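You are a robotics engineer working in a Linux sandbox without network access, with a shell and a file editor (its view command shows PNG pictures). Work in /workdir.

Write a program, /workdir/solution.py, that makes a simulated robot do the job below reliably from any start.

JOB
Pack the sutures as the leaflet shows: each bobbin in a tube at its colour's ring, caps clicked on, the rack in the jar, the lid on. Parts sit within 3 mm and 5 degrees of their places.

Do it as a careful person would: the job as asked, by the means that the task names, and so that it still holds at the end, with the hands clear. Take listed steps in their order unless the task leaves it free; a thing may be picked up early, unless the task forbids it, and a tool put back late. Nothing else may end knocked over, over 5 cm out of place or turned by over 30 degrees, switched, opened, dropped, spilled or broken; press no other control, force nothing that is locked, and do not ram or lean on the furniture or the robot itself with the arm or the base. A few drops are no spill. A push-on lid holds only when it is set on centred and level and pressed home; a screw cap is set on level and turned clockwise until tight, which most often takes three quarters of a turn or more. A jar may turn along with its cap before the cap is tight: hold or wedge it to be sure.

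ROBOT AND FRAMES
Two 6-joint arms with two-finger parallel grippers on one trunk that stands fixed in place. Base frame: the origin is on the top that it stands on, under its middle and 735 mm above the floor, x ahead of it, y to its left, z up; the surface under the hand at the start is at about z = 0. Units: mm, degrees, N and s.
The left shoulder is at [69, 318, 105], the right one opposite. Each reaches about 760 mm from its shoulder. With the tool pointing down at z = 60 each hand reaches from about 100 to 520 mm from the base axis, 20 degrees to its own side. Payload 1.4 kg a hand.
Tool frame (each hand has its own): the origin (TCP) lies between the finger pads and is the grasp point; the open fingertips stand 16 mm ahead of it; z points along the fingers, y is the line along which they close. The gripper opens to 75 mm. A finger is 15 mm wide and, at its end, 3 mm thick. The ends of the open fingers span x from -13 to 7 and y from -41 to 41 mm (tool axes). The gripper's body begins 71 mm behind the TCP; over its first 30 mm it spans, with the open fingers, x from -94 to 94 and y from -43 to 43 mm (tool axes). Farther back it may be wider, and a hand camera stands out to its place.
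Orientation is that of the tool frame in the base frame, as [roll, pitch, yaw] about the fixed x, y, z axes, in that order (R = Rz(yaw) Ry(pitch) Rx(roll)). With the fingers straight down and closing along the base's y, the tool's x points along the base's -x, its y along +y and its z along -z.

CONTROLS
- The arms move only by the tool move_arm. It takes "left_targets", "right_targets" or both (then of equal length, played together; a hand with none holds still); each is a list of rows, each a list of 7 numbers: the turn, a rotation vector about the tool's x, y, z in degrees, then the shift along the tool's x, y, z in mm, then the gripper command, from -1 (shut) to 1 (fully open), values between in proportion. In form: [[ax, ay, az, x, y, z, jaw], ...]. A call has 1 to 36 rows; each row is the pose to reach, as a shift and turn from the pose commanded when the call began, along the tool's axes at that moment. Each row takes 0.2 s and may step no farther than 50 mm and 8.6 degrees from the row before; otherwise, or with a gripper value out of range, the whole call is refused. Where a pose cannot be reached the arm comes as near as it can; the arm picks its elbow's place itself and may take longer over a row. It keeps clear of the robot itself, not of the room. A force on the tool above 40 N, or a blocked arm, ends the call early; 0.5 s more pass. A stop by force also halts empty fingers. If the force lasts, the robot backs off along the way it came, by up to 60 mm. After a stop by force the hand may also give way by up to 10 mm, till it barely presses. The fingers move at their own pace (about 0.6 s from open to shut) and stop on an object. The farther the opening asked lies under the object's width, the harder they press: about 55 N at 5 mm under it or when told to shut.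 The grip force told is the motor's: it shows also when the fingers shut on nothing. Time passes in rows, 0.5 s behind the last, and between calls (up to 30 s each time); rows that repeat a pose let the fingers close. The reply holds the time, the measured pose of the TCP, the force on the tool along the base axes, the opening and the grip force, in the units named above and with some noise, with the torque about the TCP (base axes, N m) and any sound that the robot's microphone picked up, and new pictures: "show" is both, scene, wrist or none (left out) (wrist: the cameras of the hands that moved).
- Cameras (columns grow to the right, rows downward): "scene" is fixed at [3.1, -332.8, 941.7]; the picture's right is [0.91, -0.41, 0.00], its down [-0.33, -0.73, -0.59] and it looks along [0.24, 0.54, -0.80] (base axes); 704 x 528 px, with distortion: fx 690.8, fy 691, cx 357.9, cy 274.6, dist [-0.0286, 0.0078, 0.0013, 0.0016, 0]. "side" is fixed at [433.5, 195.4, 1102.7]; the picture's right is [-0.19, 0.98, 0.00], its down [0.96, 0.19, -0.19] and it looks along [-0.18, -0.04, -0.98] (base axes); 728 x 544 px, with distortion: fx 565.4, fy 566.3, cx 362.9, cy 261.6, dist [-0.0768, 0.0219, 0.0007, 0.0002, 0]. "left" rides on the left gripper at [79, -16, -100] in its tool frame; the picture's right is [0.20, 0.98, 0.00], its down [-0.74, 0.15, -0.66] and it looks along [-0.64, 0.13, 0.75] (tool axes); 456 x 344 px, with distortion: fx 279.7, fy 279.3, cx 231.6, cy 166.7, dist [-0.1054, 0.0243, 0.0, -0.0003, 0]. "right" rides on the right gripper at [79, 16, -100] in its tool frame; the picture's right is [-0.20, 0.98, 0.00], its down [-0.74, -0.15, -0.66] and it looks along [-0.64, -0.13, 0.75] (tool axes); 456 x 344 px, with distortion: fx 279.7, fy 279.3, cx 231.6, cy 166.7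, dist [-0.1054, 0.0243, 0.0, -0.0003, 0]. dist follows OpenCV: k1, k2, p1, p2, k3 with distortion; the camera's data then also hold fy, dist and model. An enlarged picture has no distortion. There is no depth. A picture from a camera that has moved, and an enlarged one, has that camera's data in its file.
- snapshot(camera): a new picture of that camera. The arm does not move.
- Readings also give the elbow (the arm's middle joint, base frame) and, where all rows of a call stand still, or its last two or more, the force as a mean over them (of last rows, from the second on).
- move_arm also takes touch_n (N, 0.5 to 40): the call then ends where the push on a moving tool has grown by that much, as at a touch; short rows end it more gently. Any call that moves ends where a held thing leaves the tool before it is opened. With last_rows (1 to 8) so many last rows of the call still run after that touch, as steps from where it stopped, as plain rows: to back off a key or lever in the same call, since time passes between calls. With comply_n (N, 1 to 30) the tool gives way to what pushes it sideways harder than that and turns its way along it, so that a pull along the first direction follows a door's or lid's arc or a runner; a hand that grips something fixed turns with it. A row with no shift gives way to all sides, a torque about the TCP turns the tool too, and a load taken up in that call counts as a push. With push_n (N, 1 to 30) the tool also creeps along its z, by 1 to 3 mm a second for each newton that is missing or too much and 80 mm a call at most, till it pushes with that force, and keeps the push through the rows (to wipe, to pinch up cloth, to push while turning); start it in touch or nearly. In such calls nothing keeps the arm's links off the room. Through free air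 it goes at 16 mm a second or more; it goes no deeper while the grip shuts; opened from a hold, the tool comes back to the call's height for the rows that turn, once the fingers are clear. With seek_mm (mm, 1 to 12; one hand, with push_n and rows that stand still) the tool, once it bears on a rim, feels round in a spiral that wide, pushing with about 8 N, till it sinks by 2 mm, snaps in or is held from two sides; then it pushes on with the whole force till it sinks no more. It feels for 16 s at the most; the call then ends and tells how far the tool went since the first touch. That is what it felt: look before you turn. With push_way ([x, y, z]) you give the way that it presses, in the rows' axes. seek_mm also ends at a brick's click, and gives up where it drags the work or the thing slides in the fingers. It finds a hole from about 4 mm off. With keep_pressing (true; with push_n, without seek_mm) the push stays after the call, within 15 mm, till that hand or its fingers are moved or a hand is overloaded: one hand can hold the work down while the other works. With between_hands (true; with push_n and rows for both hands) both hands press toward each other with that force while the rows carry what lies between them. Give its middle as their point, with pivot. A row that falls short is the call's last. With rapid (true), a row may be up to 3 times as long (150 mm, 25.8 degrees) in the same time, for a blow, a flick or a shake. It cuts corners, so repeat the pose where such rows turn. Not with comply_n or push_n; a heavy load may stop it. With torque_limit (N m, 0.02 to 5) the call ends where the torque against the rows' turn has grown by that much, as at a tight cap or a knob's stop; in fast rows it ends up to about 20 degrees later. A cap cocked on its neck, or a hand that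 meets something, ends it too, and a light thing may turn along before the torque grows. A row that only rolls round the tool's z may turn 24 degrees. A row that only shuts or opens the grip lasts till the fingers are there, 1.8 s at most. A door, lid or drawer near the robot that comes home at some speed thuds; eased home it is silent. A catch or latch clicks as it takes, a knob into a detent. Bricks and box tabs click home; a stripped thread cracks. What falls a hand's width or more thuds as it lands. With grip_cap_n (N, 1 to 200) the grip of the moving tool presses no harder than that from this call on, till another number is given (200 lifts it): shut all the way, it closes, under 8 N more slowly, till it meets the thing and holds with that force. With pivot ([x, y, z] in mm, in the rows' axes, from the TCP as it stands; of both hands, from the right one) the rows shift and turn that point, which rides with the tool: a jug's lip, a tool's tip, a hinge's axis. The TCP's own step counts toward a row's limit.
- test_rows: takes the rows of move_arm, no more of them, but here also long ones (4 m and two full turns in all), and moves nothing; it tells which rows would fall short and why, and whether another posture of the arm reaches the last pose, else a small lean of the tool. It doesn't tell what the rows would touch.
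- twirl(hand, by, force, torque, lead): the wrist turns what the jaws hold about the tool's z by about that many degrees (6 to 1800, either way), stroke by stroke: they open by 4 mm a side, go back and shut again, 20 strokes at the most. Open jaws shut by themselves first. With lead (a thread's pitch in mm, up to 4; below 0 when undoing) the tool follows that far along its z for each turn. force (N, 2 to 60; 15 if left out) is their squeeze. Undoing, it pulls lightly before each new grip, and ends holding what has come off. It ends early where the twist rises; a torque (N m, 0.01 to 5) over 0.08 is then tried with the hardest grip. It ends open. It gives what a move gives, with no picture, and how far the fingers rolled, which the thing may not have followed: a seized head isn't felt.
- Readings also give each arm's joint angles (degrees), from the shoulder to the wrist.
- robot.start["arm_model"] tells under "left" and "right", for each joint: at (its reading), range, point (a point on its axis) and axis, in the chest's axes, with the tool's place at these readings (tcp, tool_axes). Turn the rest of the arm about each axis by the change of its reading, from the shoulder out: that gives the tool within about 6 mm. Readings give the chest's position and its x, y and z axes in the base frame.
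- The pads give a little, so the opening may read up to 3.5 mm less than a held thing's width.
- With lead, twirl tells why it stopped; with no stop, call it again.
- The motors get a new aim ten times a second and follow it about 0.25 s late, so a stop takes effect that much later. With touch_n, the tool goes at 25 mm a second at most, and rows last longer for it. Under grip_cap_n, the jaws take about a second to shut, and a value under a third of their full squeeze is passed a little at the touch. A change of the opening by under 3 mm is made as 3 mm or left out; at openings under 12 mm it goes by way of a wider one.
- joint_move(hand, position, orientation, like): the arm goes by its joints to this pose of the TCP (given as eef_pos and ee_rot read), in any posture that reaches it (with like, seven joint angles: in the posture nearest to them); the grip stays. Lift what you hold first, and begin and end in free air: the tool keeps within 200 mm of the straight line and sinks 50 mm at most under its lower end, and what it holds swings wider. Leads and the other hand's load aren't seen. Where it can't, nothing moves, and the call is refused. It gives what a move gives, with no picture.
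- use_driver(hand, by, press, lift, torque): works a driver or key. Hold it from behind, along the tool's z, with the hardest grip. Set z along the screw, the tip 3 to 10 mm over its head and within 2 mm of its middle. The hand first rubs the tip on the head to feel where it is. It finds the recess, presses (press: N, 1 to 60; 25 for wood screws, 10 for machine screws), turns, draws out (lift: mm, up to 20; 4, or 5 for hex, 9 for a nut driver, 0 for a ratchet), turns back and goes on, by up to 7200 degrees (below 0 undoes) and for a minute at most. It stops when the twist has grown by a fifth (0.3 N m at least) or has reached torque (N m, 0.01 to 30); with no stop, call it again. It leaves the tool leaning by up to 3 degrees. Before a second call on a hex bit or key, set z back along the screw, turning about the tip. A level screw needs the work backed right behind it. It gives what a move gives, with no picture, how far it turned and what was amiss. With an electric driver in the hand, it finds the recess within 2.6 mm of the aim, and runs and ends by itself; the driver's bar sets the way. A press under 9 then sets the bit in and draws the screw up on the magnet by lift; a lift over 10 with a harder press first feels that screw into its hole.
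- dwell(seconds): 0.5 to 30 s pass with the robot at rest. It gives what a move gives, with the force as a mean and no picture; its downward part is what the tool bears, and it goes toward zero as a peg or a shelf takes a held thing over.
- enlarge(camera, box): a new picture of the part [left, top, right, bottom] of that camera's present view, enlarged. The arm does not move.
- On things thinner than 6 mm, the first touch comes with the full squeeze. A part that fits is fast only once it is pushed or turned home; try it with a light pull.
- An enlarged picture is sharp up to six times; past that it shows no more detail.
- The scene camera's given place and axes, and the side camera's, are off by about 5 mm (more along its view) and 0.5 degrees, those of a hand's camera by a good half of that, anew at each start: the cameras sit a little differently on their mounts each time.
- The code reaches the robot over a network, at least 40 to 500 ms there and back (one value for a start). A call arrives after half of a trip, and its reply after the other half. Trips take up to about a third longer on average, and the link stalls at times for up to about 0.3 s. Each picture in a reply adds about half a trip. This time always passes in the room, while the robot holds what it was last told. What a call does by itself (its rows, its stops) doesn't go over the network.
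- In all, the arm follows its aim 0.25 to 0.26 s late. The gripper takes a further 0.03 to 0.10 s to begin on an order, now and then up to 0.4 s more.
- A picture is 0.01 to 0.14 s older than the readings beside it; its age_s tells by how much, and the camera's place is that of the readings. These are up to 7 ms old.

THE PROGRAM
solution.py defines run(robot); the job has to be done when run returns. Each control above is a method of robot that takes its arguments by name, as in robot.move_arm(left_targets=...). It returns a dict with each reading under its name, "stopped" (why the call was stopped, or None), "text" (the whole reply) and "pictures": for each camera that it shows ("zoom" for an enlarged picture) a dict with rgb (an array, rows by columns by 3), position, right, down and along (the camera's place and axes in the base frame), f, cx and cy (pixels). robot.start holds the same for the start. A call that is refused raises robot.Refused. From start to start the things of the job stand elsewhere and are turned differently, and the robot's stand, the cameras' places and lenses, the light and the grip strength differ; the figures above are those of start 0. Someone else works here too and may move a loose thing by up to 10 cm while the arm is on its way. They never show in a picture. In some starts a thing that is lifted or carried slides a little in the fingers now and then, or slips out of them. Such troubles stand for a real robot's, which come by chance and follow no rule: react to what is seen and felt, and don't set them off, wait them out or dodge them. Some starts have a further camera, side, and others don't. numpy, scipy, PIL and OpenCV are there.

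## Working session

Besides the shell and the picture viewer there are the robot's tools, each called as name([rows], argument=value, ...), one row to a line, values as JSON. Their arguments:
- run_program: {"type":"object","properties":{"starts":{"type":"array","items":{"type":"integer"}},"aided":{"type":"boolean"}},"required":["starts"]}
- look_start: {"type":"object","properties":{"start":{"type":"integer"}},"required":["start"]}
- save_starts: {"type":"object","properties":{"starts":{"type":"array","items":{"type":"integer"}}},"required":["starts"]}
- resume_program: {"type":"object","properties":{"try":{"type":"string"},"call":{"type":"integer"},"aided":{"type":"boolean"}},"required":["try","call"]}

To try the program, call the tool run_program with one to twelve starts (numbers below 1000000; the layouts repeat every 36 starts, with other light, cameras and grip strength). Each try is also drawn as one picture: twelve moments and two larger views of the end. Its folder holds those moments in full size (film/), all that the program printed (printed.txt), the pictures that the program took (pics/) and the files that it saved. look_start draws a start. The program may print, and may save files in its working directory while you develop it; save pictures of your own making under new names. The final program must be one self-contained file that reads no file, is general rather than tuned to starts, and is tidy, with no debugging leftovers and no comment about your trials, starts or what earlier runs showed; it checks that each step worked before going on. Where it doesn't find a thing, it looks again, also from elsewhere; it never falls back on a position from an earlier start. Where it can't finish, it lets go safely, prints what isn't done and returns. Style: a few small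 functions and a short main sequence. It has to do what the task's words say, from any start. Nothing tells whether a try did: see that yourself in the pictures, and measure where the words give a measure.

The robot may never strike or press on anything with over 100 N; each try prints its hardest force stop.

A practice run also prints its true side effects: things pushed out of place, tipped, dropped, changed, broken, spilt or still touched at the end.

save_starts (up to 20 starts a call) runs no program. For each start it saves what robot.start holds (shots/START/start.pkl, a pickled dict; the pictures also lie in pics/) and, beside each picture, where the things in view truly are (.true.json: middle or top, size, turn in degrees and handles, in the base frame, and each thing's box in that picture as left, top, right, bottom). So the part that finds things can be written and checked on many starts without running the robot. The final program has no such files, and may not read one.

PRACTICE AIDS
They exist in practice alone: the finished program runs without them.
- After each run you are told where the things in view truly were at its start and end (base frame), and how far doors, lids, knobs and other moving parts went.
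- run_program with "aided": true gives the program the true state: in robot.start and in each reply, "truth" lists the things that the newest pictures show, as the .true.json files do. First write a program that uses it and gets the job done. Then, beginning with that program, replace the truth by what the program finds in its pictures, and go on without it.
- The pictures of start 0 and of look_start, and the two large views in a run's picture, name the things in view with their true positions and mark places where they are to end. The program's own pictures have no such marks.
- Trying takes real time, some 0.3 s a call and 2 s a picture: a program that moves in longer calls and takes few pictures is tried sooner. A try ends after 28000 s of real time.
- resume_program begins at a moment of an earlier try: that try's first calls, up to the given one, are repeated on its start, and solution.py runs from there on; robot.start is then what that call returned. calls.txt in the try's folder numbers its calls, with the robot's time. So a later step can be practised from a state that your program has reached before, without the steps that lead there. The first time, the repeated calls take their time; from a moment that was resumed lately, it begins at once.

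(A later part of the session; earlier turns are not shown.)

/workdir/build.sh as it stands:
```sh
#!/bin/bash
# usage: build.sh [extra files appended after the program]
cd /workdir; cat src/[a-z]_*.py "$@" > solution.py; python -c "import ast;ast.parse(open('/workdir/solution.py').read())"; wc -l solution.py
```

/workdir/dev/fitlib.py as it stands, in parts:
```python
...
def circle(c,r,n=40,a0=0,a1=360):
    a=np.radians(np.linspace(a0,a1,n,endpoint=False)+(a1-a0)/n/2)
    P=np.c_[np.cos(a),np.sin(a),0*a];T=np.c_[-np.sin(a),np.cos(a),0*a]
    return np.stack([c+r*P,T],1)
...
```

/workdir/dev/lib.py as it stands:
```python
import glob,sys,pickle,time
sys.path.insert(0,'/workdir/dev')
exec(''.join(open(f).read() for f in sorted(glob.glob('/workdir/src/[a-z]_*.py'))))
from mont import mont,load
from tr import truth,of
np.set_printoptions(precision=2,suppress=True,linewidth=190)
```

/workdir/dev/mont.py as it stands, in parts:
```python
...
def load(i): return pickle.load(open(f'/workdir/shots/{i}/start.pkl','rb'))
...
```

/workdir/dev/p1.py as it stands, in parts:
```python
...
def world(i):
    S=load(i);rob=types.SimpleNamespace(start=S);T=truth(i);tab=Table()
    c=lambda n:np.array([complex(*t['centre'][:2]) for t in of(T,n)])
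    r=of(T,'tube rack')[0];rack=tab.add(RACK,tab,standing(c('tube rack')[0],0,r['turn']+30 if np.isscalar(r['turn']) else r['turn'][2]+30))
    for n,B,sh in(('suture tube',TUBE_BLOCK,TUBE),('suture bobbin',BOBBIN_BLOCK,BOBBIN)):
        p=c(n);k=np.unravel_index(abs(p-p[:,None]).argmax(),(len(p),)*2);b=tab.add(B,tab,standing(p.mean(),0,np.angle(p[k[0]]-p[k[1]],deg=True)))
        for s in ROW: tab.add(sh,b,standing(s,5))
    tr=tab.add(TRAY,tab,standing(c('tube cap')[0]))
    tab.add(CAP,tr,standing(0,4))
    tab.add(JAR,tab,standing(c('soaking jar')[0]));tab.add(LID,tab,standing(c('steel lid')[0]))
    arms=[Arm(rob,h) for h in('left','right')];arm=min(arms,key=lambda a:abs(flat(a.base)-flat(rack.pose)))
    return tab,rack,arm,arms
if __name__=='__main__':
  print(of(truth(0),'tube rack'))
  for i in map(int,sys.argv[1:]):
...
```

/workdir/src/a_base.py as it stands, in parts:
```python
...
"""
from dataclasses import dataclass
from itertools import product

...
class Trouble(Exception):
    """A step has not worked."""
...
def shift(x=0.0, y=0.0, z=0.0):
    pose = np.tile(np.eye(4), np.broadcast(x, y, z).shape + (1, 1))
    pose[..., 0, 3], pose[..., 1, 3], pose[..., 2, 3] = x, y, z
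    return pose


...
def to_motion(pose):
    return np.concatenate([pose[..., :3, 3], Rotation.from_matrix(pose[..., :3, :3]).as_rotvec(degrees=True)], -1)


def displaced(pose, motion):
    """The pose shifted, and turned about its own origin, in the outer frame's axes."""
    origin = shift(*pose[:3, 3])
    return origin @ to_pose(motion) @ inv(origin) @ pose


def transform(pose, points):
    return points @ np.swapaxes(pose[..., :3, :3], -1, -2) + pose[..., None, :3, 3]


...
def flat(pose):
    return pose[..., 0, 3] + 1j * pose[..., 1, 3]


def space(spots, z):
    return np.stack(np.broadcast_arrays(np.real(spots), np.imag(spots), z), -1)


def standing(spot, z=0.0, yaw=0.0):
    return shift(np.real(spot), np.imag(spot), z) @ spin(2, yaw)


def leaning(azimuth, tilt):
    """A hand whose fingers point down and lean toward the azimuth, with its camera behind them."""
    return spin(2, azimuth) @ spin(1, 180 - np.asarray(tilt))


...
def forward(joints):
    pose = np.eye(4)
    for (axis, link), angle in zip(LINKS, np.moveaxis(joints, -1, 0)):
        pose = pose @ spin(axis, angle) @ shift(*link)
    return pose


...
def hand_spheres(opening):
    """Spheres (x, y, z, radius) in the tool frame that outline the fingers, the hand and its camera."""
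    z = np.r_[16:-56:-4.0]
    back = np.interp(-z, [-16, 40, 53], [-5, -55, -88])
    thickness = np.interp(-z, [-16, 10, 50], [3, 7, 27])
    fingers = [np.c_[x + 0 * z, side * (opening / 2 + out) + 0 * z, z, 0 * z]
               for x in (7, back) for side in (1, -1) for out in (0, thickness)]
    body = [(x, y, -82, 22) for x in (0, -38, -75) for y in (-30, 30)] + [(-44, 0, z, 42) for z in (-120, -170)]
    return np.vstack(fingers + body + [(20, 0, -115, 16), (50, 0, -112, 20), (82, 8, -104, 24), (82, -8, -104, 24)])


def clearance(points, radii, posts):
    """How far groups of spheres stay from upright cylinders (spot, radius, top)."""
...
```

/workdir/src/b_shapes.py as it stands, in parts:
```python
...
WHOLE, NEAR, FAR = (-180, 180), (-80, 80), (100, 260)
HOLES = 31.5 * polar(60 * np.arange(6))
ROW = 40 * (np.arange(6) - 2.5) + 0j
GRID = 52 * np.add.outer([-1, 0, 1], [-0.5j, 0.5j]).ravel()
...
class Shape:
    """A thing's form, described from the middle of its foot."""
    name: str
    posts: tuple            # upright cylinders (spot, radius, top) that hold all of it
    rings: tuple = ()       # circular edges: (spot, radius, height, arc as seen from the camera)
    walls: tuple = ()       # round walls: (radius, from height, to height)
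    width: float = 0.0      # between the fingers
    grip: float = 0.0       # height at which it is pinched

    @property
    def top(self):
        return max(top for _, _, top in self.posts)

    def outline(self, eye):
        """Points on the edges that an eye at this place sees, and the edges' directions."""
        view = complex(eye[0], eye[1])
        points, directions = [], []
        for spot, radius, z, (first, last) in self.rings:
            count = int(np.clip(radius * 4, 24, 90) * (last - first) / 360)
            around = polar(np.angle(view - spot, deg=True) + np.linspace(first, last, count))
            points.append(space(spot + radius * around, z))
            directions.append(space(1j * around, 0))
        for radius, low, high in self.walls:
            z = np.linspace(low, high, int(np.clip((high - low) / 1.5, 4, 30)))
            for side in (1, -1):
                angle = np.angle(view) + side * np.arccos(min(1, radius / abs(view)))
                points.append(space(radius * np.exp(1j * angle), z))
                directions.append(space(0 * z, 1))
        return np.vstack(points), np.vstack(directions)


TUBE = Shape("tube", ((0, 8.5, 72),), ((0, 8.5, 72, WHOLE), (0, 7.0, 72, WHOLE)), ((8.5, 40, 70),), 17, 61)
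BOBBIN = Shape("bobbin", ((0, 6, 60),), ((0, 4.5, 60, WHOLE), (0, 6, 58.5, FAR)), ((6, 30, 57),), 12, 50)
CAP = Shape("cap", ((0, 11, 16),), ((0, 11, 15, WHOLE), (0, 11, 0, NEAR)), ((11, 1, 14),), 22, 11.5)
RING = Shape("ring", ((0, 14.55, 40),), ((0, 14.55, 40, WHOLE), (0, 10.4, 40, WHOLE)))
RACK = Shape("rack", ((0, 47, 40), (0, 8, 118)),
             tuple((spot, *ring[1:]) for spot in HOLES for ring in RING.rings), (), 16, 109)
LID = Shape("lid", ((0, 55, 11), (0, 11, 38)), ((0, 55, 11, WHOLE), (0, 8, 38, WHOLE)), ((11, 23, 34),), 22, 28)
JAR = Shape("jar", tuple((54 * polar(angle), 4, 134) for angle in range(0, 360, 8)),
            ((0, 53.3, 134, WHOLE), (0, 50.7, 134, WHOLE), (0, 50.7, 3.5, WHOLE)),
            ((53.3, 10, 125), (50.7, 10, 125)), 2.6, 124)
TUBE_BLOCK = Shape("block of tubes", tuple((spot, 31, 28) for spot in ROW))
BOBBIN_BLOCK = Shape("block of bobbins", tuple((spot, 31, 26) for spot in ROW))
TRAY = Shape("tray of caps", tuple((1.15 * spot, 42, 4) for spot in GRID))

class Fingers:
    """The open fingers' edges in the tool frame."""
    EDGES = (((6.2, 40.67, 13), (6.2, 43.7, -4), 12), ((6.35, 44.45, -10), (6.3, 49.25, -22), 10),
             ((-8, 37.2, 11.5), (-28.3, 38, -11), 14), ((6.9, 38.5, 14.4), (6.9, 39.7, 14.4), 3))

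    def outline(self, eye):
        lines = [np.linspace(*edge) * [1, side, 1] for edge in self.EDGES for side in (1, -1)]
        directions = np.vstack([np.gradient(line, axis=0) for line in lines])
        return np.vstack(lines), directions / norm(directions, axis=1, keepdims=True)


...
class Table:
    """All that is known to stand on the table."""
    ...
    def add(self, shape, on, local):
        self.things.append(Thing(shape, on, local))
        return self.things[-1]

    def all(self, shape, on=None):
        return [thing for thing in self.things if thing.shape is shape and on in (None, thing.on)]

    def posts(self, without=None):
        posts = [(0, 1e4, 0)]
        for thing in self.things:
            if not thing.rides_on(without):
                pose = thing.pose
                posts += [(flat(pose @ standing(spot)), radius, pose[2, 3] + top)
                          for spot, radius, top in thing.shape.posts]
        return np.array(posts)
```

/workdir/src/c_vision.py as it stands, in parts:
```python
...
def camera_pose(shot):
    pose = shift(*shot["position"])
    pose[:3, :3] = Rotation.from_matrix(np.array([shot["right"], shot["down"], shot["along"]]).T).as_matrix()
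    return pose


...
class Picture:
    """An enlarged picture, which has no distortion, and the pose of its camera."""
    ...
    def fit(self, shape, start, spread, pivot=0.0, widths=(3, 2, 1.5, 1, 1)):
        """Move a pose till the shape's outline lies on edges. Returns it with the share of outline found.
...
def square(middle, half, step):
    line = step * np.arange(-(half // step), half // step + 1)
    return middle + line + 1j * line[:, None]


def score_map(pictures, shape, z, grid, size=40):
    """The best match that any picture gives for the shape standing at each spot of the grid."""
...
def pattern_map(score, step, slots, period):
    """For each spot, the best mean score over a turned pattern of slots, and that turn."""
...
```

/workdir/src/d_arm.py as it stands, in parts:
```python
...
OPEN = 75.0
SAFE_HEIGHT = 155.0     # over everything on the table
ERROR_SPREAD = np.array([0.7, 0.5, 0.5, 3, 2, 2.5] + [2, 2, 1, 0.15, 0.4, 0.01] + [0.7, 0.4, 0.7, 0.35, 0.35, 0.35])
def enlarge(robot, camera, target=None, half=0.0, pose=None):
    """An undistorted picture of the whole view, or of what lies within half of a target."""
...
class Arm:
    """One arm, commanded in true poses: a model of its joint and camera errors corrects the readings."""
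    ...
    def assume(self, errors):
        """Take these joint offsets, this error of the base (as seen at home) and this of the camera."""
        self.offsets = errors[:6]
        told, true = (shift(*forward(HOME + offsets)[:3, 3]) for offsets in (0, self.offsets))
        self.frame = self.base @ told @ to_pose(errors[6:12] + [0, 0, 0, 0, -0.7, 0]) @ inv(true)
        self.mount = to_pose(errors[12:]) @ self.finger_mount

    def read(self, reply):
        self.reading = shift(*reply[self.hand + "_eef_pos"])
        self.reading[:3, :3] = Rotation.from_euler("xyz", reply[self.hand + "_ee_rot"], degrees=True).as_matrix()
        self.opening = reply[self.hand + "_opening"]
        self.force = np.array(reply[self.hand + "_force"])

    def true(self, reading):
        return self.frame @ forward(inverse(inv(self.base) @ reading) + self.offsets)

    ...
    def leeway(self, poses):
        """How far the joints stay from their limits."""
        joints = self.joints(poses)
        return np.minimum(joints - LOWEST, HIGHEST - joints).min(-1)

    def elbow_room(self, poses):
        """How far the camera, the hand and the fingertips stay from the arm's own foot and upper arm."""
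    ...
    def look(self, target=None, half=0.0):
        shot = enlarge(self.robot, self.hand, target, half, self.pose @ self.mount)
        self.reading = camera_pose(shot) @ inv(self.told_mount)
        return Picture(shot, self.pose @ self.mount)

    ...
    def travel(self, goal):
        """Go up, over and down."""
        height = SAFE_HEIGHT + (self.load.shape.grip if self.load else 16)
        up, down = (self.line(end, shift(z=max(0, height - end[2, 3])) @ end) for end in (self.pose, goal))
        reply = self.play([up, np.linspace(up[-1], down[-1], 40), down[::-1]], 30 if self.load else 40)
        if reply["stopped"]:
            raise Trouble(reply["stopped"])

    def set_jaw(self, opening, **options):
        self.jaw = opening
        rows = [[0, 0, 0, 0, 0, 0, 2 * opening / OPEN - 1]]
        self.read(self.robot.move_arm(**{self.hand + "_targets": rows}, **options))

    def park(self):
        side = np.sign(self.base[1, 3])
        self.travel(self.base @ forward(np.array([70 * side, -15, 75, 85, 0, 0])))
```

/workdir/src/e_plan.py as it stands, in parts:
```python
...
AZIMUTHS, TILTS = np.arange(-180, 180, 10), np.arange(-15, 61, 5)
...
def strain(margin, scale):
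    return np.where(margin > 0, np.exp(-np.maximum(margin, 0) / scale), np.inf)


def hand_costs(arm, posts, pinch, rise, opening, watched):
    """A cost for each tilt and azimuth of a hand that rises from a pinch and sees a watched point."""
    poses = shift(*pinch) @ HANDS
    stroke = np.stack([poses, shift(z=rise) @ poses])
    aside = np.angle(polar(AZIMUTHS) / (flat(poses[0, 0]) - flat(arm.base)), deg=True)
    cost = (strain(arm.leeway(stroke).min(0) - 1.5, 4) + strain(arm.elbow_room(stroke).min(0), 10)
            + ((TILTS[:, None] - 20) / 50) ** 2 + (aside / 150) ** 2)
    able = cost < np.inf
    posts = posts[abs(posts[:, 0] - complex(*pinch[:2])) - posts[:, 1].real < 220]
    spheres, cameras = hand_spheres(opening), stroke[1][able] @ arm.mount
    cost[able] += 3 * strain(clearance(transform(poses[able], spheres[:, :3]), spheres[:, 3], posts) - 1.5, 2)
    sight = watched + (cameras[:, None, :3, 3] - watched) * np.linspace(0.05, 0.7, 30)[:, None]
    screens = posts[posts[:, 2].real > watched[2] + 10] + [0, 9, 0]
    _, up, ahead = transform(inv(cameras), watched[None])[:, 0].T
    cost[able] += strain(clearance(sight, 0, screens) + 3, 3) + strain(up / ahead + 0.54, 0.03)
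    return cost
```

```bash
cd /workdir/dev; sed -i "s/r\['turn'\]+30 if np.isscalar(r\['turn'\]) else r\['turn'\]\[2\]+30/r['yaw']+30/; s/  print(of(truth(0),'tube rack'))//" p1.py; python p1.py 0 29 2 21 14 9
```

```text
== layout 0 rack 182
tube    holes [-134.  -74.  -14.   46.  106.  166.] worst src [1.26 0.81 1.03 0.69 0.52 0.81] best src [1.14 0.79 1.01 0.66 0.49 0.79] tilt [ 5 35 35 15 15 15]
bobbin  holes [-134.  -74.  -14.   46.  106.  166.] worst src [0.42 0.38 0.74 0.43 0.32 0.64] best src [0.38 0.35 0.69 0.39 0.29 0.63] tilt [20 20 25 20 20 25]
cap     holes [-134.  -74.  -14.   46.  106.  166.] worst src [1.09 1.09 1.35 1.2  1.09 1.35] best src [1.09 1.09 1.35 1.2  1.09 1.35] tilt [15 15 15 15 15 15]
0.4
== layout 29 rack 252
tube    holes [-148.  -88.  -28.   32.   92.  152.] worst src [1.37 0.89 0.81 0.62 0.5  0.71] best src [1.08 0.84 0.76 0.57 0.45 0.66] tilt [ 5 35 35 15 15 15]
bobbin  holes [-148.  -88.  -28.   32.   92.  152.] worst src [1.79 1.58 1.63 1.59 1.58 1.65] best src [0.42 0.24 0.33 0.36 0.24 0.44] tilt [20 20 25 25 20 25]
cap     holes [-148.  -88.  -28.   32.   92.  152.] worst src [1.17 1.01 1.18 1.22 1.1  1.31] best src [1.17 1.01 1.18 1.22 1.1  1.31] tilt [15 15 15 15 10 15]
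0.5
== layout 2 rack 294
tube    holes [-137.  -77.  -17.   43.  103.  163.] worst src [1.15 0.72 0.59 0.62 0.57 0.82] best src [1.13 0.71 0.59 0.62 0.56 0.81] tilt [ 5 35 35 35 20 20]
bobbin  holes [-137.  -77.  -17.   43.  103.  163.] worst src [0.5  0.35 0.46 0.42 0.38 0.7 ] best src [0.37 0.24 0.31 0.31 0.26 0.52] tilt [20 20 25 20 20 25]
cap     holes [-137.  -77.  -17.   43.  103.  163.] worst src [1.18 1.05 1.28 1.06 0.99 1.22] best src [1.18 1.05 1.28 1.06 0.99 1.22] tilt [15 15 15 15 15 15]
0.4
== layout 21 rack 380
tube    holes [-123.  -63.   -3.   57.  117.  177.] worst src [1.19 0.66 0.62 0.64 0.63 1.45] best src [1.15 0.65 0.61 0.63 0.62 1.44] tilt [10 35 35 20 20 20]
bobbin  holes [-123.  -63.   -3.   57.  117.  177.] worst src [0.4  0.34 0.4  0.35 0.37 0.92] best src [0.32 0.27 0.3  0.28 0.29 0.87] tilt [20 20 25 20 20 15]
cap     holes [-123.  -63.   -3.   57.  117.  177.] worst src [1.17 1.12 1.46 1.05 1.05 1.56] best src [1.17 1.12 1.46 1.05 1.05 1.56] tilt [15 15 10 15 15 15]
0.4
== layout 14 rack 379
tube    holes [-125.  -65.   -5.   55.  115.  175.] worst src [0.75 0.71 0.74 0.74 1.43  inf] best src [0.62 0.58 0.64 0.63 1.32 4.25] tilt [ 20  20  35  35  35 -15]
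bobbin  holes [-125.  -65.   -5.   55.  115.  175.] worst src [0.38 0.33 0.37 0.35 0.36 0.91] best src [0.31 0.25 0.28 0.27 0.28 0.81] tilt [20 20 25 20 20 30]
cap     holes [-125.  -65.   -5.   55.  115.  175.] worst src [1.04 0.99 1.34 1.09 1.1  1.56] best src [1.04 0.99 1.34 1.09 1.1  1.56] tilt [15 15 15 15 15 10]
0.4
== layout 9 rack 177
tube    holes [-142.  -82.  -22.   38.   98.  158.] worst src [1.11 0.88 1.04 0.77 0.6  0.89] best src [1.08 0.87 1.02 0.75 0.58 0.86] tilt [ 5 35 30 15 15 15]
bobbin  holes [-142.  -82.  -22.   38.   98.  158.] worst src [0.51 0.49 0.68 0.52 0.38 0.66] best src [0.43 0.42 0.6  0.43 0.3  0.57] tilt [20 20 20 20 20 20]
cap     holes [-142.  -82.  -22.   38.   98.  158.] worst src [1.27 1.26 1.35 1.24 1.13 1.37] best src [1.27 1.26 1.35 1.24 1.13 1.37] tilt [10 10 10 10 10 15]
0.4
```

```bash
cd /workdir; sed -i 's/for x in (7, back) for side in (1, -1) for out in (0, thickness)\]/for x in np.linspace(7, back, 5) for side in (1, -1) for out in (0, thickness)]/' src/a_base.py; cd dev; python p1.py $(seq 0 35) | grep -v '^[0-9]' | cut -c1-100 | awk '/==/{printf "\n%s %s ",$3,$5;next}{gsub(/.*worst src/,"");gsub(/best.*/,"");gsub(/ +/," ");printf "%s",$0}'
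```

```text
0 182  [1.37 0.91 1.14 0.9 1.29 1.19]  [0.7 0.63 0.75 0.56 0.55 0.66]  [2.91 3.57 3.66 3.18 2.74 2.7 ] 
1 328  [1.4 1.12 0.75 0.7 0.84 1.34]  [0.87 0.56 0.48 0.35 0.51 0.62]  [2.8 3.13 3.43 3.4 2.89 2.69] 
2 294  [1.19 0.83 0.7 0.71 1.02 1.1 ]  [0.72 0.59 0.46 0.55 0.64 0.76]  [2.84 3.54 3.42 3.1 2.72 2.67] 
3 247  [1.84 0.88 0.79 0.72 0.95 1.69]  [0.75 0.53 0.44 0.43 0.55 0.61]  [2.83 3.4 3.26 3.2 2.72 2.64] 
4 222  [1.25 1.16 0.79 0.75 0.82 1.21]  [1.16 1.25 1.3 1.42 1.22 1.05]  [2.77 3.14 3.54 3.52 2.89 2.69] 
5 287  [1.41 0.87 0.73 0.74 1.09 1.22]  [0.63 0.48 0.33 0.44 0.5 0.63]  [2.95 3.51 3.42 3.14 2.76 2.72] 
6 289  [1.46 0.77 0.69 0.73 1.17 1.23]  [0.66 0.55 0.41 0.54 0.62 0.73]  [3.01 3.45 3.36 3.02 2.71 2.72] 
7 243  [1.18 0.98 0.89 0.79 0.99 1.05]  [0.76 0.57 0.44 0.46 0.56 0.62]  [2.87 3.45 3.47 3.29 2.8 2.7 ] 
8 211  [1.75 0.96 0.83 0.8 1. 1.61]  [0.92 0.71 0.72 0.69 0.7 0.71]  [2.83 3.39 3.41 3.24 2.73 2.64] 
9 177  [1.26 0.96 1.07 0.89 1.2 1.09]  [0.79 0.71 0.72 0.59 0.62 0.66]  [2.87 3.42 3.5 3.26 2.71 2.65] 
10 248  [1.78 1.3 0.8 0.78 0.84 1.81]  [1. 1.08 1.05 1.16 1.06 0.95]  [2.75 3.06 3.41 3.39 2.91 2.68] 
11 185  [1.35 0.89 1.05 0.85 1.13 1.1 ]  [0.72 0.67 0.76 0.74 0.67 0.74]  [3.03 3.48 3.62 3.04 2.73 2.74] 
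12 189  [1.42 0.96 0.96 0.93 1.01 1.28]  [0.74 0.59 0.47 0.41 0.52 0.64]  [2.86 3.39 3.33 3.34 2.77 2.68] 
13 279  [1.6 1.39 0.78 0.75 0.82 1.61]  [0.76 0.62 0.58 0.41 0.57 0.66]  [2.72 3.01 3.47 3.46 2.91 2.67] 
14 379  [2.43 0.86 0.77 0.81 1.43 inf]  [0.63 0.53 0.37 0.53 0.58 1.03]  [2.85 2.97 3.45 3.45 3.1 2.96] 
15 233  [1.65 0.83 0.8 0.84 1.71 2.17]  [1.77 1.72 2.16 1.72 1.52 1.58]  [3.02 3.27 3.23 2.92 2.65 2.7 ] 
16 277  [1.27 0.87 0.77 0.78 1.13 1.15]  [0.85 0.73 0.61 0.71 0.75 0.83]  [2.87 3.51 3.4 3.1 2.73 2.68] 
17 290  [1.84 0.83 0.73 0.75 1.13 1.66]  [0.64 0.5 0.37 0.48 0.57 0.73]  [2.92 3.5 3.4 3.12 2.76 2.73] 
18 239  [1.66 1.14 0.84 0.77 0.85 1.62]  [0.74 0.54 0.48 0.36 0.51 0.64]  [2.73 3.07 3.59 3.53 2.84 2.65] 
19 253  [1.64 0.86 0.81 0.85 1.58 1.63]  [0.58 0.49 0.35 0.5 0.57 0.69]  [2.95 3.49 3.47 2.96 2.68 2.69] 
20 260  [1.24 0.94 0.78 0.68 0.91 1.11]  [0.79 0.54 0.44 0.41 0.54 0.61]  [2.84 3.25 3.42 3.29 2.78 2.67] 
21 380  [1.71 0.77 0.71 0.77 1.58 1.69]  [0.63 0.55 0.4 0.58 0.64 0.92]  [3.09 3.46 3.42 3.03 2.87 2.96] 
22 295  [1.31 0.81 0.63 0.63 0.91 1.15]  [0.81 0.59 0.5 0.53 0.6 0.77]  [2.89 3.32 3.13 3.13 2.76 2.68] 
23 330  [1.15 1.41 0.8 0.74 0.79 1.16]  [0.71 0.58 0.52 0.34 0.49 0.57]  [2.75 3.05 3.47 3.45 2.99 2.71] 
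24 303  [1.62 0.92 0.71 0.72 0.97 1.74]  [0.8 0.72 0.74 0.76 0.72 1. ]  [2.68 2.8 3.13 3.13 3.38 2.84] 
25 258  [1.71 0.97 0.8 0.81 0.89 1.62]  [0.83 0.6 0.49 0.46 0.57 0.67]  [2.81 3.22 3.5 3.48 2.83 2.68] 
26 270  [2.11 0.87 0.77 0.78 1.1 2.14]  [0.7 0.59 0.45 0.55 0.6 0.83]  [2.61 2.79 3.47 3.44 3.03 2.69] 
27 359  [2.59 0.89 0.78 0.83 1.29 inf]  [0.56 0.47 0.29 0.44 0.52 0.87]  [2.72 2.93 3.37 3.39 3.15 2.83] 
28 272  [2.54 1.22 0.8 0.77 0.86 2.54]  [0.9 0.83 0.82 0.74 0.8 0.81]  [2.77 3.12 3.44 3.43 2.91 2.69] 
29 252  [1.74 0.99 0.91 0.85 1.01 1.62]  [1.82 1.9 2.01 2. 1.65 1.66]  [2.86 3.43 3.51 3.28 2.79 2.69] 
30 307  [1.9 1.65 0.99 0.94 1. 1.83]  [0.72 0.63 0.57 0.4 0.57 0.64]  [2.73 2.71 2.97 3.46 3.49 2.96] 
31 296  [1.7 0.79 0.72 0.76 1.35 1.61]  [0.81 0.75 0.57 0.74 0.77 0.84]  [3.02 3.48 3.46 3.02 2.71 2.73] 
32 269  [1.25 1.12 0.94 0.82 1.03 1.14]  [0.76 0.46 0.38 0.31 0.45 0.61]  [2.79 3.16 3.42 3.45 2.85 2.69] 
33 315  [1.69 0.87 0.71 0.74 1.03 1.51]  [0.69 0.51 0.37 0.42 0.54 0.73]  [2.89 3.35 3.19 3.13 2.71 2.65] 
34 265  [1.37 0.99 0.79 0.82 0.95 1.27]  [0.71 0.49 0.36 0.36 0.46 0.6 ]  [2.84 3.32 3.46 3.37 2.81 2.69] 
35 246  [1.13 1.11 0.79 0.76 0.84 1.09]  [0.72 0.56 0.47 0.38 0.5 0.6 ]  [2.78 3.16 3.51 3.52 2.88 2.69] 
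```

```bash
cd /workdir && python - <<'E'
s=open('/workdir/src/b_shapes.py').read()
s=s.replace('''    grip: float = 0.0       # height at which it is pinched
''','''    grip: float = 0.0       # height at which it is pinched
    hidden: float = 0.0     # height up to which a holder hides it
''')
s=s.replace('''        for radius, low, high in self.walls:
            z =''','''        for radius, low, high in self.walls:
            low = max(low, self.hidden + radius)
            z =''')
s=s.replace('''        return np.vstack(points), np.vstack(directions)


TUBE''','''        points, directions = np.vstack(points), np.vstack(directions)
        return points[points[:, 2] >= self.hidden], directions[points[:, 2] >= self.hidden]


TUBE''')
s=s.replace('((0, 8.5, 72, WHOLE), (0, 7.0, 72, WHOLE)), ((8.5, 40, 70),)','((0, 8.5, 72, WHOLE), (0, 7.0, 72, WHOLE), (0, 8.5, 1, NEAR)), ((8.5, 2, 70),)')
s=s.replace('((0, 4.5, 60, WHOLE), (0, 6, 58.5, FAR)), ((6, 30, 57),)','((0, 4.5, 60, WHOLE), (0, 6, 58.5, FAR), (0, 6, 1, NEAR)), ((6, 2, 57),)')
s=s.replace('''class Fingers:''','''@dataclass(frozen=True)
class Sign:
    """How a thing is known from afar: by a mark in each of its slots."""
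    mark: Shape
    z: float
    slots: np.ndarray
    period: float           # of its symmetry
    least: float            # match that shows it to be there


MIDDLE = np.zeros(1)
SIGNS = {
    RACK: Sign(RING, 0, HOLES, 60, 0.5),
    BOBBIN_BLOCK: Sign(replace(BOBBIN, rings=((0, 6, 58.5, FAR), (0, 6.8, 21, NEAR)), hidden=18), 5, ROW, 180, 0.6),
    TRAY: Sign(CAP, 4, GRID, 180, 0.45),
    LID: Sign(LID, 0, MIDDLE, 1, 0.5),
    TUBE_BLOCK: Sign(replace(TUBE, rings=((0, 8.5, 72, WHOLE), (0, 9.5, 23, NEAR)), hidden=21), 5, ROW, 180, 0.45),
    JAR: Sign(JAR, 0, MIDDLE, 1, 0.35),
}


class Fingers:''')
open('/workdir/src/b_shapes.py','w').write(s)
s=open('/workdir/src/a_base.py').read()
s=s.replace('from dataclasses import dataclass\n','from dataclasses import dataclass, replace\n')
open('/workdir/src/a_base.py','w').write(s)
s=open('/workdir/src/c_vision.py').read()
s+='''def sightings(pictures, shape, grid, taken=()):
    """The likeliest places of a thing, best first, as (match, pose); taken cylinders are left out."""
    sign, step = SIGNS[shape], abs(grid[0, 1] - grid[0, 0])
    score = score_map(pictures, sign.mark, sign.z, grid)
    for spot, radius, _ in taken:
        score[abs(grid - spot) < radius.real] = 0
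    score, yaws = pattern_map(score, step, sign.slots, sign.period)
    for _ in range(4):
        best = score.argmax()
        yield score.flat[best], standing(grid.flat[best], 0, yaws.flat[best])
        score[abs(grid - grid.flat[best]) < 60] = 0


'''
open('/workdir/src/c_vision.py','w').write(s)
s=open('/workdir/src/d_arm.py').read()
i=s.index('    def park(self)')
s=s[:i]+'''    def park(self):
        """Fold the arm up where it points, then swing it outward."""
        folded = [np.array([swing, -25, 110, 80, 0, 0]) for swing in (self.joints(self.pose)[0], 60 * self.side)]
        for joints in folded:
            self.travel(self.frame @ forward(joints + self.offsets))


'''
s=s.replace('height = SAFE_HEIGHT + (self.load.shape.grip if self.load else 16)','height = SAFE_HEIGHT + 11 + (self.load.shape.grip if self.load else 5)')
open('/workdir/src/d_arm.py','w').write(s)
E
cat > src/f_find.py <<'E'
# ---------------------------------------------------------------- finding the things

def viewpoints(arm, target, reach=260):
    """Poses high over the table and within reach of the arm's base from which it sees a target, best first."""
    distances = np.arange(220, 800, 20)
    aims = transform(arm.mount, np.outer(distances, [0, -0.27, 1]))
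    poses = shift(*target) @ leaning(AZIMUTHS, TILTS[:, None]) @ shift(*-aims.T)[:, None, None]
    out = flat(poses) - flat(arm.base)
    aside = abs(np.angle(out / (complex(*target[:2]) - flat(arm.base)), deg=True))
    good = (poses[..., 2, 3] > SAFE_HEIGHT + 16) & (poses[..., 2, 3] < 400) & (abs(out) < reach) & (aside < 50)
    good[good] = (arm.leeway(poses[good]) > 4) & (arm.elbow_room(poses[good]) > 20)
    if not good.any():
        raise Trouble("no view of a spot from the %s arm" % arm.hand)
    cost = TILTS[:, None] + distances[:, None, None] / 12 + aside / 4
    return poses[good][np.argsort(cost[good])]


def view(arm, target, half):
    arm.jaw = OPEN
    arm.travel(viewpoints(arm, target)[0])
    return arm.look(target, half)


def tiles(middle, radius):
    """Spots ahead of the robot whose views together cover a circle."""
    spots = square(middle, 4 * 210, 210).ravel()
    spots = spots[(abs(spots - middle) < radius + 70) & (spots.real > 20)]
    return spots[np.argsort(np.angle(spots - 60 - 1j * middle.imag))]


def sweep(arm, middle, radius):
    pictures = []
    for spot in tiles(middle, radius):
        with suppress(Trouble):
            pictures.append(view(arm, space(spot, 40), 140))
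    return pictures


def find(arm, table, shape, pictures, grid, itself=None):
    """The pose of the likeliest thing of this shape in the pictures that a second look bears out."""
    sign = SIGNS[shape]
    for _, guess in sightings(pictures, shape, grid, table.posts(itself)[1:]):
        span = max(abs(spot) + radius for spot, radius, _ in shape.posts)
        picture = view(arm, space(flat(guess), sign.mark.top / 2), span + 40)
        match, pose = next(sightings([picture], shape, square(flat(guess), span + 20, 1.0), table.posts(itself)[1:]))
        if match > sign.least:
            return pose
    raise Trouble("the %s is not to be seen" % shape.name)


def fit_fingers(arm):
    """Find where the hand's camera sits, from its view of the open fingers."""
    arm.set_jaw(OPEN)
    picture = Picture(enlarge(arm.robot, arm.hand), arm.told_mount)
    shifts = np.array(list(product(np.arange(-10, 10.1, 0.8), repeat=3)))
    start = shift(*shifts[picture.match(Fingers(), np.eye(4), shifts).argmax()])
    fingers, _ = picture.fit(Fingers(), start, [3, 3, 3, 0.01, 0.01, 0.01])
    arm.finger_mount = inv(fingers) @ arm.told_mount
    arm.assume(np.zeros(len(ERROR_SPREAD)))


def sight_rack(arm, spot, half):
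    """The rack's pose in the frame of a camera that may be some degrees off its reading."""
    picture = arm.look(space(spot, 40), half)
    grid, camera, guesses = square(spot, half, 2.0), picture.camera, []
    for lean in product((-6, -3, 0, 3, 6), repeat=2):
        picture.camera = displaced(camera, [0, 0, 0, *lean, 0])
        match, pose = next(sightings([picture], RACK, grid))
        guesses.append((match, inv(picture.camera) @ pose))
    picture.camera = np.eye(4)
    pose, share = picture.fit(RACK, max(guesses, key=itemgetter(0))[1], [9, 9, 9, 3, 3, 3], 40, (5, 4, 3, 2, 1.5, 1, 1))
    if share < 0.55:
        raise Trouble("the rack is not to be seen")
    return pose


def solve_errors(arm, views):
    """Fit the arm's errors to its views of the rack. Returns the rack's pose and the worst misfit."""
    def racks():
        return np.array([arm.true(reading) @ arm.mount @ seen for reading, seen in views]) @ shift(z=40)

    def misfit(unknowns):
        arm.assume(unknowns[3:] * ERROR_SPREAD)
        off = to_motion(inv(standing(complex(*unknowns[:2]), 40, unknowns[2])) @ racks())
        off[:, 5] = (off[:, 5] + 30) % 60 - 30
        return np.r_[(off / np.repeat([0.6, 0.12], 3)).ravel(), unknowns[3:]]

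    first = racks()[0]
    start = np.r_[first[:2, 3], np.degrees(np.arctan2(first[1, 0], first[0, 0])), 0 * ERROR_SPREAD]
    best = least_squares(misfit, start).x
    return standing(complex(*best[:2]), 0, best[2]), abs(misfit(best)).max()


def calibrate(arm, spot):
    """Learn the arm's errors from views of the rack, which stands near the spot. Returns the rack's pose."""
    views, visited = [], []
    for _ in range(16):
        reach = np.clip(abs(spot - flat(arm.base)), 260, 380) if views else 260
        poses = viewpoints(arm, space(spot, 40), reach)
        poses = poses[:len(poses) // 2 + 1]
        joints = arm.joints(poses)
        novelty = np.min([norm(joints - other, axis=1) for other in visited or [joints]], axis=0)
        arm.travel(poses[novelty.argmax()])
        visited.append(joints[novelty.argmax()])
        seen = sight_rack(arm, spot, 75 if len(views) > 1 else 120)
        views.append((arm.reading, seen))
        rack, worst = solve_errors(arm, views)
        spot = flat(rack)
        if len(views) == 8:
            return rack


def rack_guesses(robot, arms):
    """Where the rack may be: as the fixed cameras see it, then all around the arms."""
    for camera in sorted({"scene", "side"} & set(robot.start["pictures"]), reverse=True):
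        shot = enlarge(robot, camera)
        match, pose = next(sightings([Picture(shot, camera_pose(shot))], RACK, square(400, 600, 2.0)))
        if match > 0.4:
            yield flat(pose)
    yield from tiles(250 + 0j, 420)


def nearest(arms, spot):
    return min(arms, key=lambda arm: abs(flat(arm.base) - spot))


def survey(robot, arms, table):
    for arm in arms:
        fit_fingers(arm)
        arm.park()
    for spot in rack_guesses(robot, arms):
        arm = nearest(arms, spot)
        with suppress(Trouble):
            rack = table.add(RACK, table, calibrate(arm, spot))
            break
        arm.park()
    else:
        raise Trouble("the rack is not to be seen")
    pictures = sweep(arm, flat(rack.pose), 430)
    for shape, part in ((BOBBIN_BLOCK, BOBBIN), (TRAY, CAP), (LID, None), (TUBE_BLOCK, TUBE), (JAR, None)):
        thing = table.add(shape, table, find(arm, table, shape, pictures, square(flat(rack.pose), 540, 1.5)))
        for spot in SIGNS[shape].slots if part else ():
            table.add(part, thing, standing(spot, SIGNS[shape].z))
    return arm


E
sed -i 's/^from dataclasses import dataclass, replace$/from contextlib import suppress\nfrom dataclasses import dataclass, replace/; s/^from itertools import product$/from itertools import product\nfrom operator import itemgetter/' src/a_base.py
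cat > dev/debug.py <<'E'


# ================================================================ debugging wrapper (dev only)
import pickle, time, traceback, os
np.set_printoptions(precision=2, suppress=True, linewidth=200)
LOG = open('log.txt', 'w', buffering=1)
STATE = dict(n=0, clock=0, truth={}, fits=[], shots={})
def log(*a): print(f"[{STATE['n']:3d} {STATE['clock']:6.1f}]", *a, file=LOG)
class Spy:
    def __init__(self, robot): self._r = robot
    def __getattr__(self, name):
        f = getattr(self._r, name)
        if name not in ('move_arm', 'enlarge', 'test_rows', 'dwell', 'snapshot', 'joint_move'): return f
        def call(**kw):
            r = f(**kw); STATE['n'] += 1; STATE['clock'] = r.get('clock', STATE['clock'])
            if r.get('truth'): STATE['truth'] = r['truth']
            if name == 'enlarge':
                r['pictures']['zoom']['id'] = STATE['n']; STATE['shots'][STATE['n']] = dict(r['pictures']['zoom'], truth=r.get('truth'))
            if name == 'move_arm':
                h = 'left' if 'left_targets' in kw else 'right'; rows = kw[h + '_targets']
                extra = {k: v for k, v in r.items() if not k.startswith(('left', 'right', 'chest')) and k not in ('pictures', 'text', 'clock', 'truth') and v}
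                log(f"   {h[0]} {len(rows):2d}rows last{np.array(rows[-1])[3:]} pos{np.array(r[h+'_eef_pos'])} F{np.array(r[h+'_force'])} open {r[h+'_opening']} gf {r[h+'_gripper_force']}",
                    {k: v for k, v in kw.items() if 'targets' not in k} or '', extra or '')
            return r
        return call
def wrap(owner, name, after):
    f = getattr(owner, name) if owner else globals()[name]
    def g(*a, **k):
        try: r = f(*a, **k)
        except Trouble as e:
            log(name, 'TROUBLE', e); raise
        after(r, *a, **k); return r
    setattr(owner, name, g) if owner else globals().__setitem__(name, g)
def after_fit(r, pic, shape, start, spread, pivot=0, widths=None):
    name = getattr(shape, 'name', 'fingers')
    STATE['fits'].append(dict(id=pic.shot.get('id'), camera=pic.camera, name=name, hidden=getattr(shape, 'hidden', 0), start=start, spread=spread, pivot=pivot, pose=r[0], share=r[1]))
    log(f" fit {name} pic{pic.shot.get('id')} share {r[1]:.2f} at{r[0][:3,3]} lean{np.degrees(r[0][:2,2])} moved{to_motion(inv(start@shift(z=pivot))@r[0]@shift(z=pivot))}")
wrap(Picture, 'fit', after_fit)
wrap(None, 'solve_errors', lambda r, arm, views: log(' errors', len(views), 'rack', r[0][:2, 3], 'worst', round(r[1], 1), 'offsets', arm.offsets))
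_sightings = sightings
def sightings(pictures, shape, grid, taken=()):
    found = list(_sightings(pictures, shape, grid, taken))
    if not (shape is RACK and grid.size < 20000): log(' sightings', shape.name, 'pics', [p.shot.get('id') for p in pictures][:3], len(pictures), ' '.join(f'{m:.2f}@{flat(p):.0f}' for m, p in found))
    return iter(found)
_run = run
def run(robot):
    t0 = time.time()
    try: _run(Spy(robot))
    except Exception: log(traceback.format_exc()); print(traceback.format_exc()[-300:])
    log('done; real', round(time.time() - t0), 'cpu', round(time.process_time()))
    pickle.dump(STATE, open('state.pkl', 'wb'))
E
cat > dev/x2.py <<'E'
def run(robot):
    arms = [Arm(robot, hand) for hand in ("left", "right")]
    table = Table()
    arm = survey(robot, arms, table)
    for t in table.things:
        if t.on is table: log('FOUND', t.shape.name, np.round(flat(t.pose), 1))
    other = nearest(arms, flat(table.all(JAR)[0].pose))
    arm.park()
    if other is not arm:
        log('RACK by other', np.round(flat(calibrate(other, flat(table.all(RACK)[0].pose))), 1))
        other.park()
E
./build.sh dev/x2.py dev/debug.py
cd dev; cat > p2.py <<'E'
from p1 import *
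for i in (0,9,21,26,4):
    tab,rack,arm,arms=world(i);sp=flat(rack.pose)
    t0=time.time();o=[]
    for s in tiles(sp,430):
        try: P=viewpoints(arm,space(s,40));o.append(f'{s:.0f}:{len(P)}/{np.degrees(np.arccos(-P[0][2,2])):.0f}/{P[0][2,3]:.0f}')
        except Trouble: o.append(f'{s:.0f}:none')
    print(i,len(o),o,time.time()-t0)
    for a in {arm,arms[1]}:
        vis=[]
        for k in range(8):
            P=viewpoints(a,space(sp,40),np.clip(abs(sp-flat(a.base)),260,380) if k else 260);P=P[:len(P)//2+1];J=a.joints(P)
            n=np.min([norm(J-o,axis=1) for o in vis or [J]],axis=0).argmax();vis.append(J[n])
            if i in(0,21): print('  ',a.hand,len(P),J[n].round(),P[n,:3,3].round(),round(norm((P[n]@a.mount)[:3,3]-space(sp,40))))
E
python p2.py
```

```text
770 solution.py
0 13 ['222-202j:61/30/262', '222+8j:99/15/184', '432-202j:47/35/288', '432+8j:79/25/259', '642+8j:48/35/299', '222+218j:none', '432+218j:100/20/205', '642+218j:55/35/268', '642+428j:53/35/268', '432+428j:95/20/219', '432+638j:71/30/251', '222+428j:none', '222+638j:99/20/205'] 0.03224968910217285Traceback (most recent call last):
  File "/workdir/dev/p2.py", line 12, in <module>
    P=viewpoints(a,space(sp,40),np.clip(abs(sp-flat(a.base)),260,380) if k else 260);P=P[:len(P)//2+1];J=a.joints(P)
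  File "<string>", line 575, in viewpoints
lib.Trouble: no view of a spot from the left arm
```

```bash
cd /workdir && python - <<'E'
s=open('/workdir/src/f_find.py').read()
a=s.index('def viewpoints');b=s.index('def tiles')
s=s[:a]+'''def viewpoints(arm, table, target, reach=260):
    """Poses well over the things, within reach of the arm's base, from which it sees a target; best first."""
    distances = np.arange(160, 800, 20)
    aims = transform(arm.mount, np.outer(distances, [0, -0.3, 1]))
    poses = shift(*target) @ leaning(AZIMUTHS, TILTS[:, None]) @ shift(*-aims.T)[:, None, None]
    out = flat(poses) - flat(arm.base)
    aside = abs(np.angle(out / (complex(*target[:2]) - flat(arm.base)), deg=True))
    good = (poses[..., 2, 3] > 120) & (poses[..., 2, 3] < 400) & (abs(out) < reach) & (aside < 50)
    good[good] = (arm.leeway(poses[good]) > 4) & (arm.elbow_room(poses[good]) > 15)
    good[good] = hand_room(poses[good], OPEN, table.posts()) > 18
    if not good.any():
        raise Trouble("the %s hand has no view of that spot" % arm.hand)
    cost = abs(TILTS[:, None] - 10) + abs(distances[:, None, None] - 280) / 12 + aside / 4
    return poses[good][np.argsort(cost[good])]


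def view(arm, table, target, half):
    arm.travel(viewpoints(arm, table, target)[0])
    return arm.look(target, half)


'''+s[b:]
s=s.replace('def sweep(arm, middle','def sweep(arm, table, middle').replace('view(arm, space(','view(arm, table, space(').replace('sweep(arm, flat(','sweep(arm, table, flat(')
s=s.replace('''def calibrate(arm, spot):
    """Learn the arm's errors from views of the rack, which stands near the spot. Returns the rack's pose."""
''','''def calibrate(arm, table, rack):
    """Learn the arm's errors, and the rack's pose, from views of the rack."""
''')
s=s.replace('''        reach = np.clip(abs(spot''','''        spot = flat(rack.pose)
        reach = np.clip(abs(spot''').replace('viewpoints(arm, space(spot, 40), reach)','viewpoints(arm, table, space(spot, 40), reach)')
s=s.replace('''        rack, worst = solve_errors(arm, views)
        spot = flat(rack)
        if len(views) == 8:
            return rack''','''        rack.pose, worst = solve_errors(arm, views)
        if len(views) == 8:
            return''')
s=s.replace('''    for spot in rack_guesses(robot, arms):
        arm = nearest(arms, spot)
        with suppress(Trouble):
            rack = table.add(RACK, table, calibrate(arm, spot))''','''    rack = table.add(RACK, table, np.eye(4))
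    for spot in rack_guesses(robot, arms):
        arm, rack.pose = nearest(arms, spot), standing(spot)
        with suppress(Trouble):
            calibrate(arm, table, rack)''')
s=s.replace("poses = poses[:len(poses) // 2 + 1]","poses = poses[:2 * len(poses) // 3 + 1]")
open('/workdir/src/f_find.py','w').write(s)
s=open('/workdir/src/e_plan.py').read()
s=s.replace('''def hand_costs(''','''def hand_room(poses, opening, posts):
    spheres = hand_spheres(opening)
    return clearance(transform(poses, spheres[:, :3]), spheres[:, 3], posts)


def hand_costs(''')
s=s.replace('''    spheres, cameras = hand_spheres(opening), stroke[1][able] @ arm.mount
    cost[able] += 3 * strain(clearance(transform(poses[able], spheres[:, :3]), spheres[:, 3], posts) - 1.5, 2)
''','''    cost[able] += 3 * strain(hand_room(poses[able], opening, posts) - 1.5, 2)
    cameras = stroke[1][able] @ arm.mount
''')
open('/workdir/src/e_plan.py','w').write(s)
s=open('/workdir/dev/x2.py').read()
s=s.replace("log('RACK by other', np.round(flat(calibrate(other, flat(table.all(RACK)[0].pose))), 1))","calibrate(other, table, table.all(RACK)[0])")
open('/workdir/dev/x2.py','w').write(s)
E
./build.sh dev/x2.py dev/debug.py
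cd dev; cat > p2.py <<'E'
from p1 import *
for i in (0,9,21,26,4):
    tab,rack,arm,arms=world(i);sp=flat(rack.pose)
    t0=time.time();o=[]
    for s in tiles(sp,430):
        try: P=viewpoints(arm,tab,space(s,40));o.append(f'{s:.0f}:{len(P)}/{np.degrees(np.arccos(-P[0][2,2])):.0f}/{P[0][2,3]:.0f}')
        except Trouble: o.append(f'{s:.0f}:none')
    print(i,len(o),o,time.time()-t0)
    for a in {arm,arms[1]}:
        vis=[]
        for k in range(8):
            P=viewpoints(a,tab,space(sp,40),np.clip(abs(sp-flat(a.base)),260,380) if k else 260);P=P[:2*len(P)//3+1];J=a.joints(P)
            n=np.min([norm(J-o,axis=1) for o in vis or [J]],axis=0).argmax();vis.append(J[n])
            if i in(0,21,9): print('  ',a.hand,len(P),J[n].round(),P[n,:3,3].round(),round(norm((P[n]@a.mount)[:3,3]-space(sp,40))))
E
python p2.py
```

```text
776 solution.py
0 13 ['222-202j:91/30/275', '222+8j:272/15/191', '432-202j:66/40/262', '432+8j:124/30/238', '642+8j:69/40/271', '222+218j:280/10/163', '432+218j:199/20/213', '642+218j:80/35/283', '642+428j:77/35/283', '432+428j:187/20/228', '432+638j:112/30/263', '222+428j:401/10/163', '222+638j:213/20/213'] 0.2598147392272949
   right 59 [ 66. -19.  94.  71.  -9. -12.] [148. -62. 251.] 480
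   right 230 [112.  11.  73.  82.  37.  68.] [-12.  50. 216.] 459
   right 230 [ 31.   8.  87.  74. -44. -74.] [299. -54. 183.] 438
   right 230 [ 97. -22. 127.  32.  27.  26.] [ 81.   7. 146.] 397
   right 230 [ 48.  -2. 114.  31. -37. -39.] [244.  26. 129.] 334
   right 230 [83. 17. 57. 83.  9. 21.] [115.  66. 243.] 397
   right 230 [ 61. -40. 134.  38. -15. -12.] [151. -67. 158.] 438
   right 230 [ 64.  15.  59.  83. -11. -24.] [205.  33. 243.] 397
   left 187 [-27. -27. 115.  83.   1.   3.] [181. 237. 163.] 251
   left 187 [ -22.  -20.  119.   84.   -4. -112.] [223. 205. 130.] 209
   left 187 [-38. -23. 121.  83.   0. 112.] [226. 221. 131.] 209
   left 187 [-49. -33. 119.  83. -17. -58.] [159. 203. 153.] 251
   left 187 [ -8. -31. 123.  80.  18.  60.] [202. 265. 138.] 230
   left 187 [-19. -13. 114.  79.   0. -39.] [217. 215. 131.] 209
   left 187 [-35. -14. 115.  79.   0.  45.] [220. 223. 131.] 209
   left 187 [-43. -49. 123.  83.  -9. -21.] [135. 243. 161.] 271
9 13 ['206-220j:90/35/251', '206-10j:246/15/207', '416-220j:73/35/305', '416-10j:128/30/239', '626-10j:67/40/271', '206+200j:257/10/163', '416+200j:207/20/213', '626+200j:82/35/273', '626+410j:82/35/273', '416+410j:203/20/213', '416+620j:116/30/251', '206+410j:291/10/163', '206+620j:248/15/207'] 0.24483847618103027
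   left 172 [-35. -28. 115.  84.   1.   5.] [169. 225. 163.] 251
   left 172 [ -22.  -24.  122.   83.    0. -112.] [207. 195. 131.] 209
   left 172 [-46. -24. 121.  83.   1. 104.] [210. 204. 131.] 209
   left 172 [-57. -34. 120.  83. -16. -55.] [141. 195. 153.] 251
   left 172 [-20. -31. 126.  75.  18.  59.] [198. 235. 123.] 209
   left 172 [-27. -14. 115.  79.   0. -37.] [201. 198. 131.] 209
   left 172 [-43. -15. 116.  80.   0.  47.] [205. 205. 131.] 209
   left 172 [-22. -18. 118.  81.   0. -72.] [204. 195. 131.] 209
   right 63 [ 69. -12.  80.  82.  -6.  -9.] [137. -61. 275.] 480
   right 255 [108.   5. 103.  47.  45.  58.] [ 35.  72. 134.] 355
   right 255 [ 35.  20.  75.  81. -45. -83.] [314. -18. 168.] 397
   right 255 [ 79. -16. 130.  17.   7.   7.] [138.  40. 123.] 313
   right 255 [ 45.  -9. 119.  36. -39. -42.] [231. -12. 134.] 355
   right 255 [ 61. -44. 122.  58. -13. -13.] [ 128. -112.  198.] 480
   right 255 [96.  8. 69. 81. 20. 42.] [ 52.  44. 239.] 418
   right 255 [ 94. -34. 107.  69.  15.  19.] [ 72. -97. 234.] 501
21 18 ['161-338j:53/40/272', '161-128j:147/25/244', '371-338j:54/40/299', '581-338j:39/45/296', '371-128j:101/30/276', '581-128j:64/40/281', '791-128j:26/45/311', '161+82j:545/10/181', '371+82j:210/20/214', '581+82j:89/35/262', '791+82j:53/40/327', '791+292j:57/40/317', '581+292j:107/30/276', '371+292j:318/10/181', '581+502j:86/35/262', '371+502j:223/20/214', '161+292j:none', '161+502j:493/10/181'] 0.3059530258178711
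   left 141 [-35.  -8.  91.  78.   2.   5.] [269. 152. 214.] 334
   left 506 [ -23.   15.   89.   73.    9. -114.] [373.  92. 131.] 209
   left 506 [-48.  12.  79.  83. -13. 113.] [361.  85. 191.] 271
   left 506 [-65.  -8. 104.  68. -31. -60.] [225.  72. 165.] 313
   left 506 [-4. -3. 99. 75. 34. 73.] [335. 224. 165.] 313
   left 506 [-33.  27.  69.  81.  -4. -53.] [359.  76. 130.] 209
   left 506 [-37.  26.  70.  81.   4.  53.] [369.  95. 130.] 209
   left 506 [-20. -30. 127.  47.  19.  24.] [276. 182. 143.] 292
   right 78 [ 43. -13.  88.  77.  -9. -14.] [ 236. -112.  251.] 438
   right 286 [88. 15. 75. 81. 38. 75.] [140.  58. 189.] 397
   right 286 [ 74. -11. 124.  27.  32.  32.] [216.   4. 123.] 313
   right 286 [ 11.   6.  85.  81. -39. -75.] [ 353. -168.  198.] 418
   right 286 [ 42. -22. 134.  20. -14. -12.] [276. -63. 123.] 313
   right 286 [ 79. -20.  93.  79.  21.  34.] [135. -86. 251.] 480
   right 286 [ 25.  -6. 112.  45. -36. -46.] [328. -98. 145.] 334
   right 286 [56. 20. 60. 81.  5. 16.] [269.  12. 214.] 334
26 18 ['110-649j:242/15/207', '110-439j:116/10/145', '320-649j:156/25/242', '530-649j:80/35/282', '320-439j:351/10/180', '530-439j:119/30/250', '740-439j:59/40/288', '110-229j:none', '320-229j:433/10/180', '530-229j:123/30/238', '740-229j:59/40/288', '740-19j:55/40/315', '530-19j:89/35/250', '320-19j:197/20/213', '530+191j:60/40/288', '320+191j:83/35/261', '110-19j:372/10/180', '110+191j:106/30/250'] 0.32276415824890137
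4 18 ['71-144j:130/25/243', '71+66j:523/10/180', '281-144j:116/30/263', '491-144j:76/35/294', '281+66j:295/15/191', '491+66j:120/30/251', '701+66j:65/40/290', '71+276j:none', '281+276j:486/10/180', '491+276j:145/25/243', '701+276j:66/40/271', '701+486j:62/40/281', '491+486j:128/30/239', '281+486j:371/10/180', '491+696j:81/35/284', '281+696j:136/25/257', '71+486j:313/10/163', '71+696j:179/20/229'] 0.375058650970459
```

```bash
cd /workdir && python - <<'E'
s=open('/workdir/src/f_find.py').read()
s=s.replace('''    good = (poses[..., 2, 3] > 120) & (poses[..., 2, 3] < 400) & (abs(out) < reach) & (aside < 50)
''','''    good = (abs(poses[..., 2, 3] - 260) < 140) & (abs(out) < reach) & (out.real > 50) & (aside < 50)
''')
s=s.replace("table.posts(itself)[1:]","table.posts(itself)[1:]")
open('/workdir/src/f_find.py','w').write(s)
s=open('/workdir/src/b_shapes.py').read()
s=s.replace("        posts = [(0, 1e4, 0)]\n","        posts = [(0, 1e4, 0), (0, 60, 900)]     # the table top and the robot's trunk\n")
open('/workdir/src/b_shapes.py','w').write(s)
E
./build.sh dev/x2.py dev/debug.py
```

```text
776 solution.py
```

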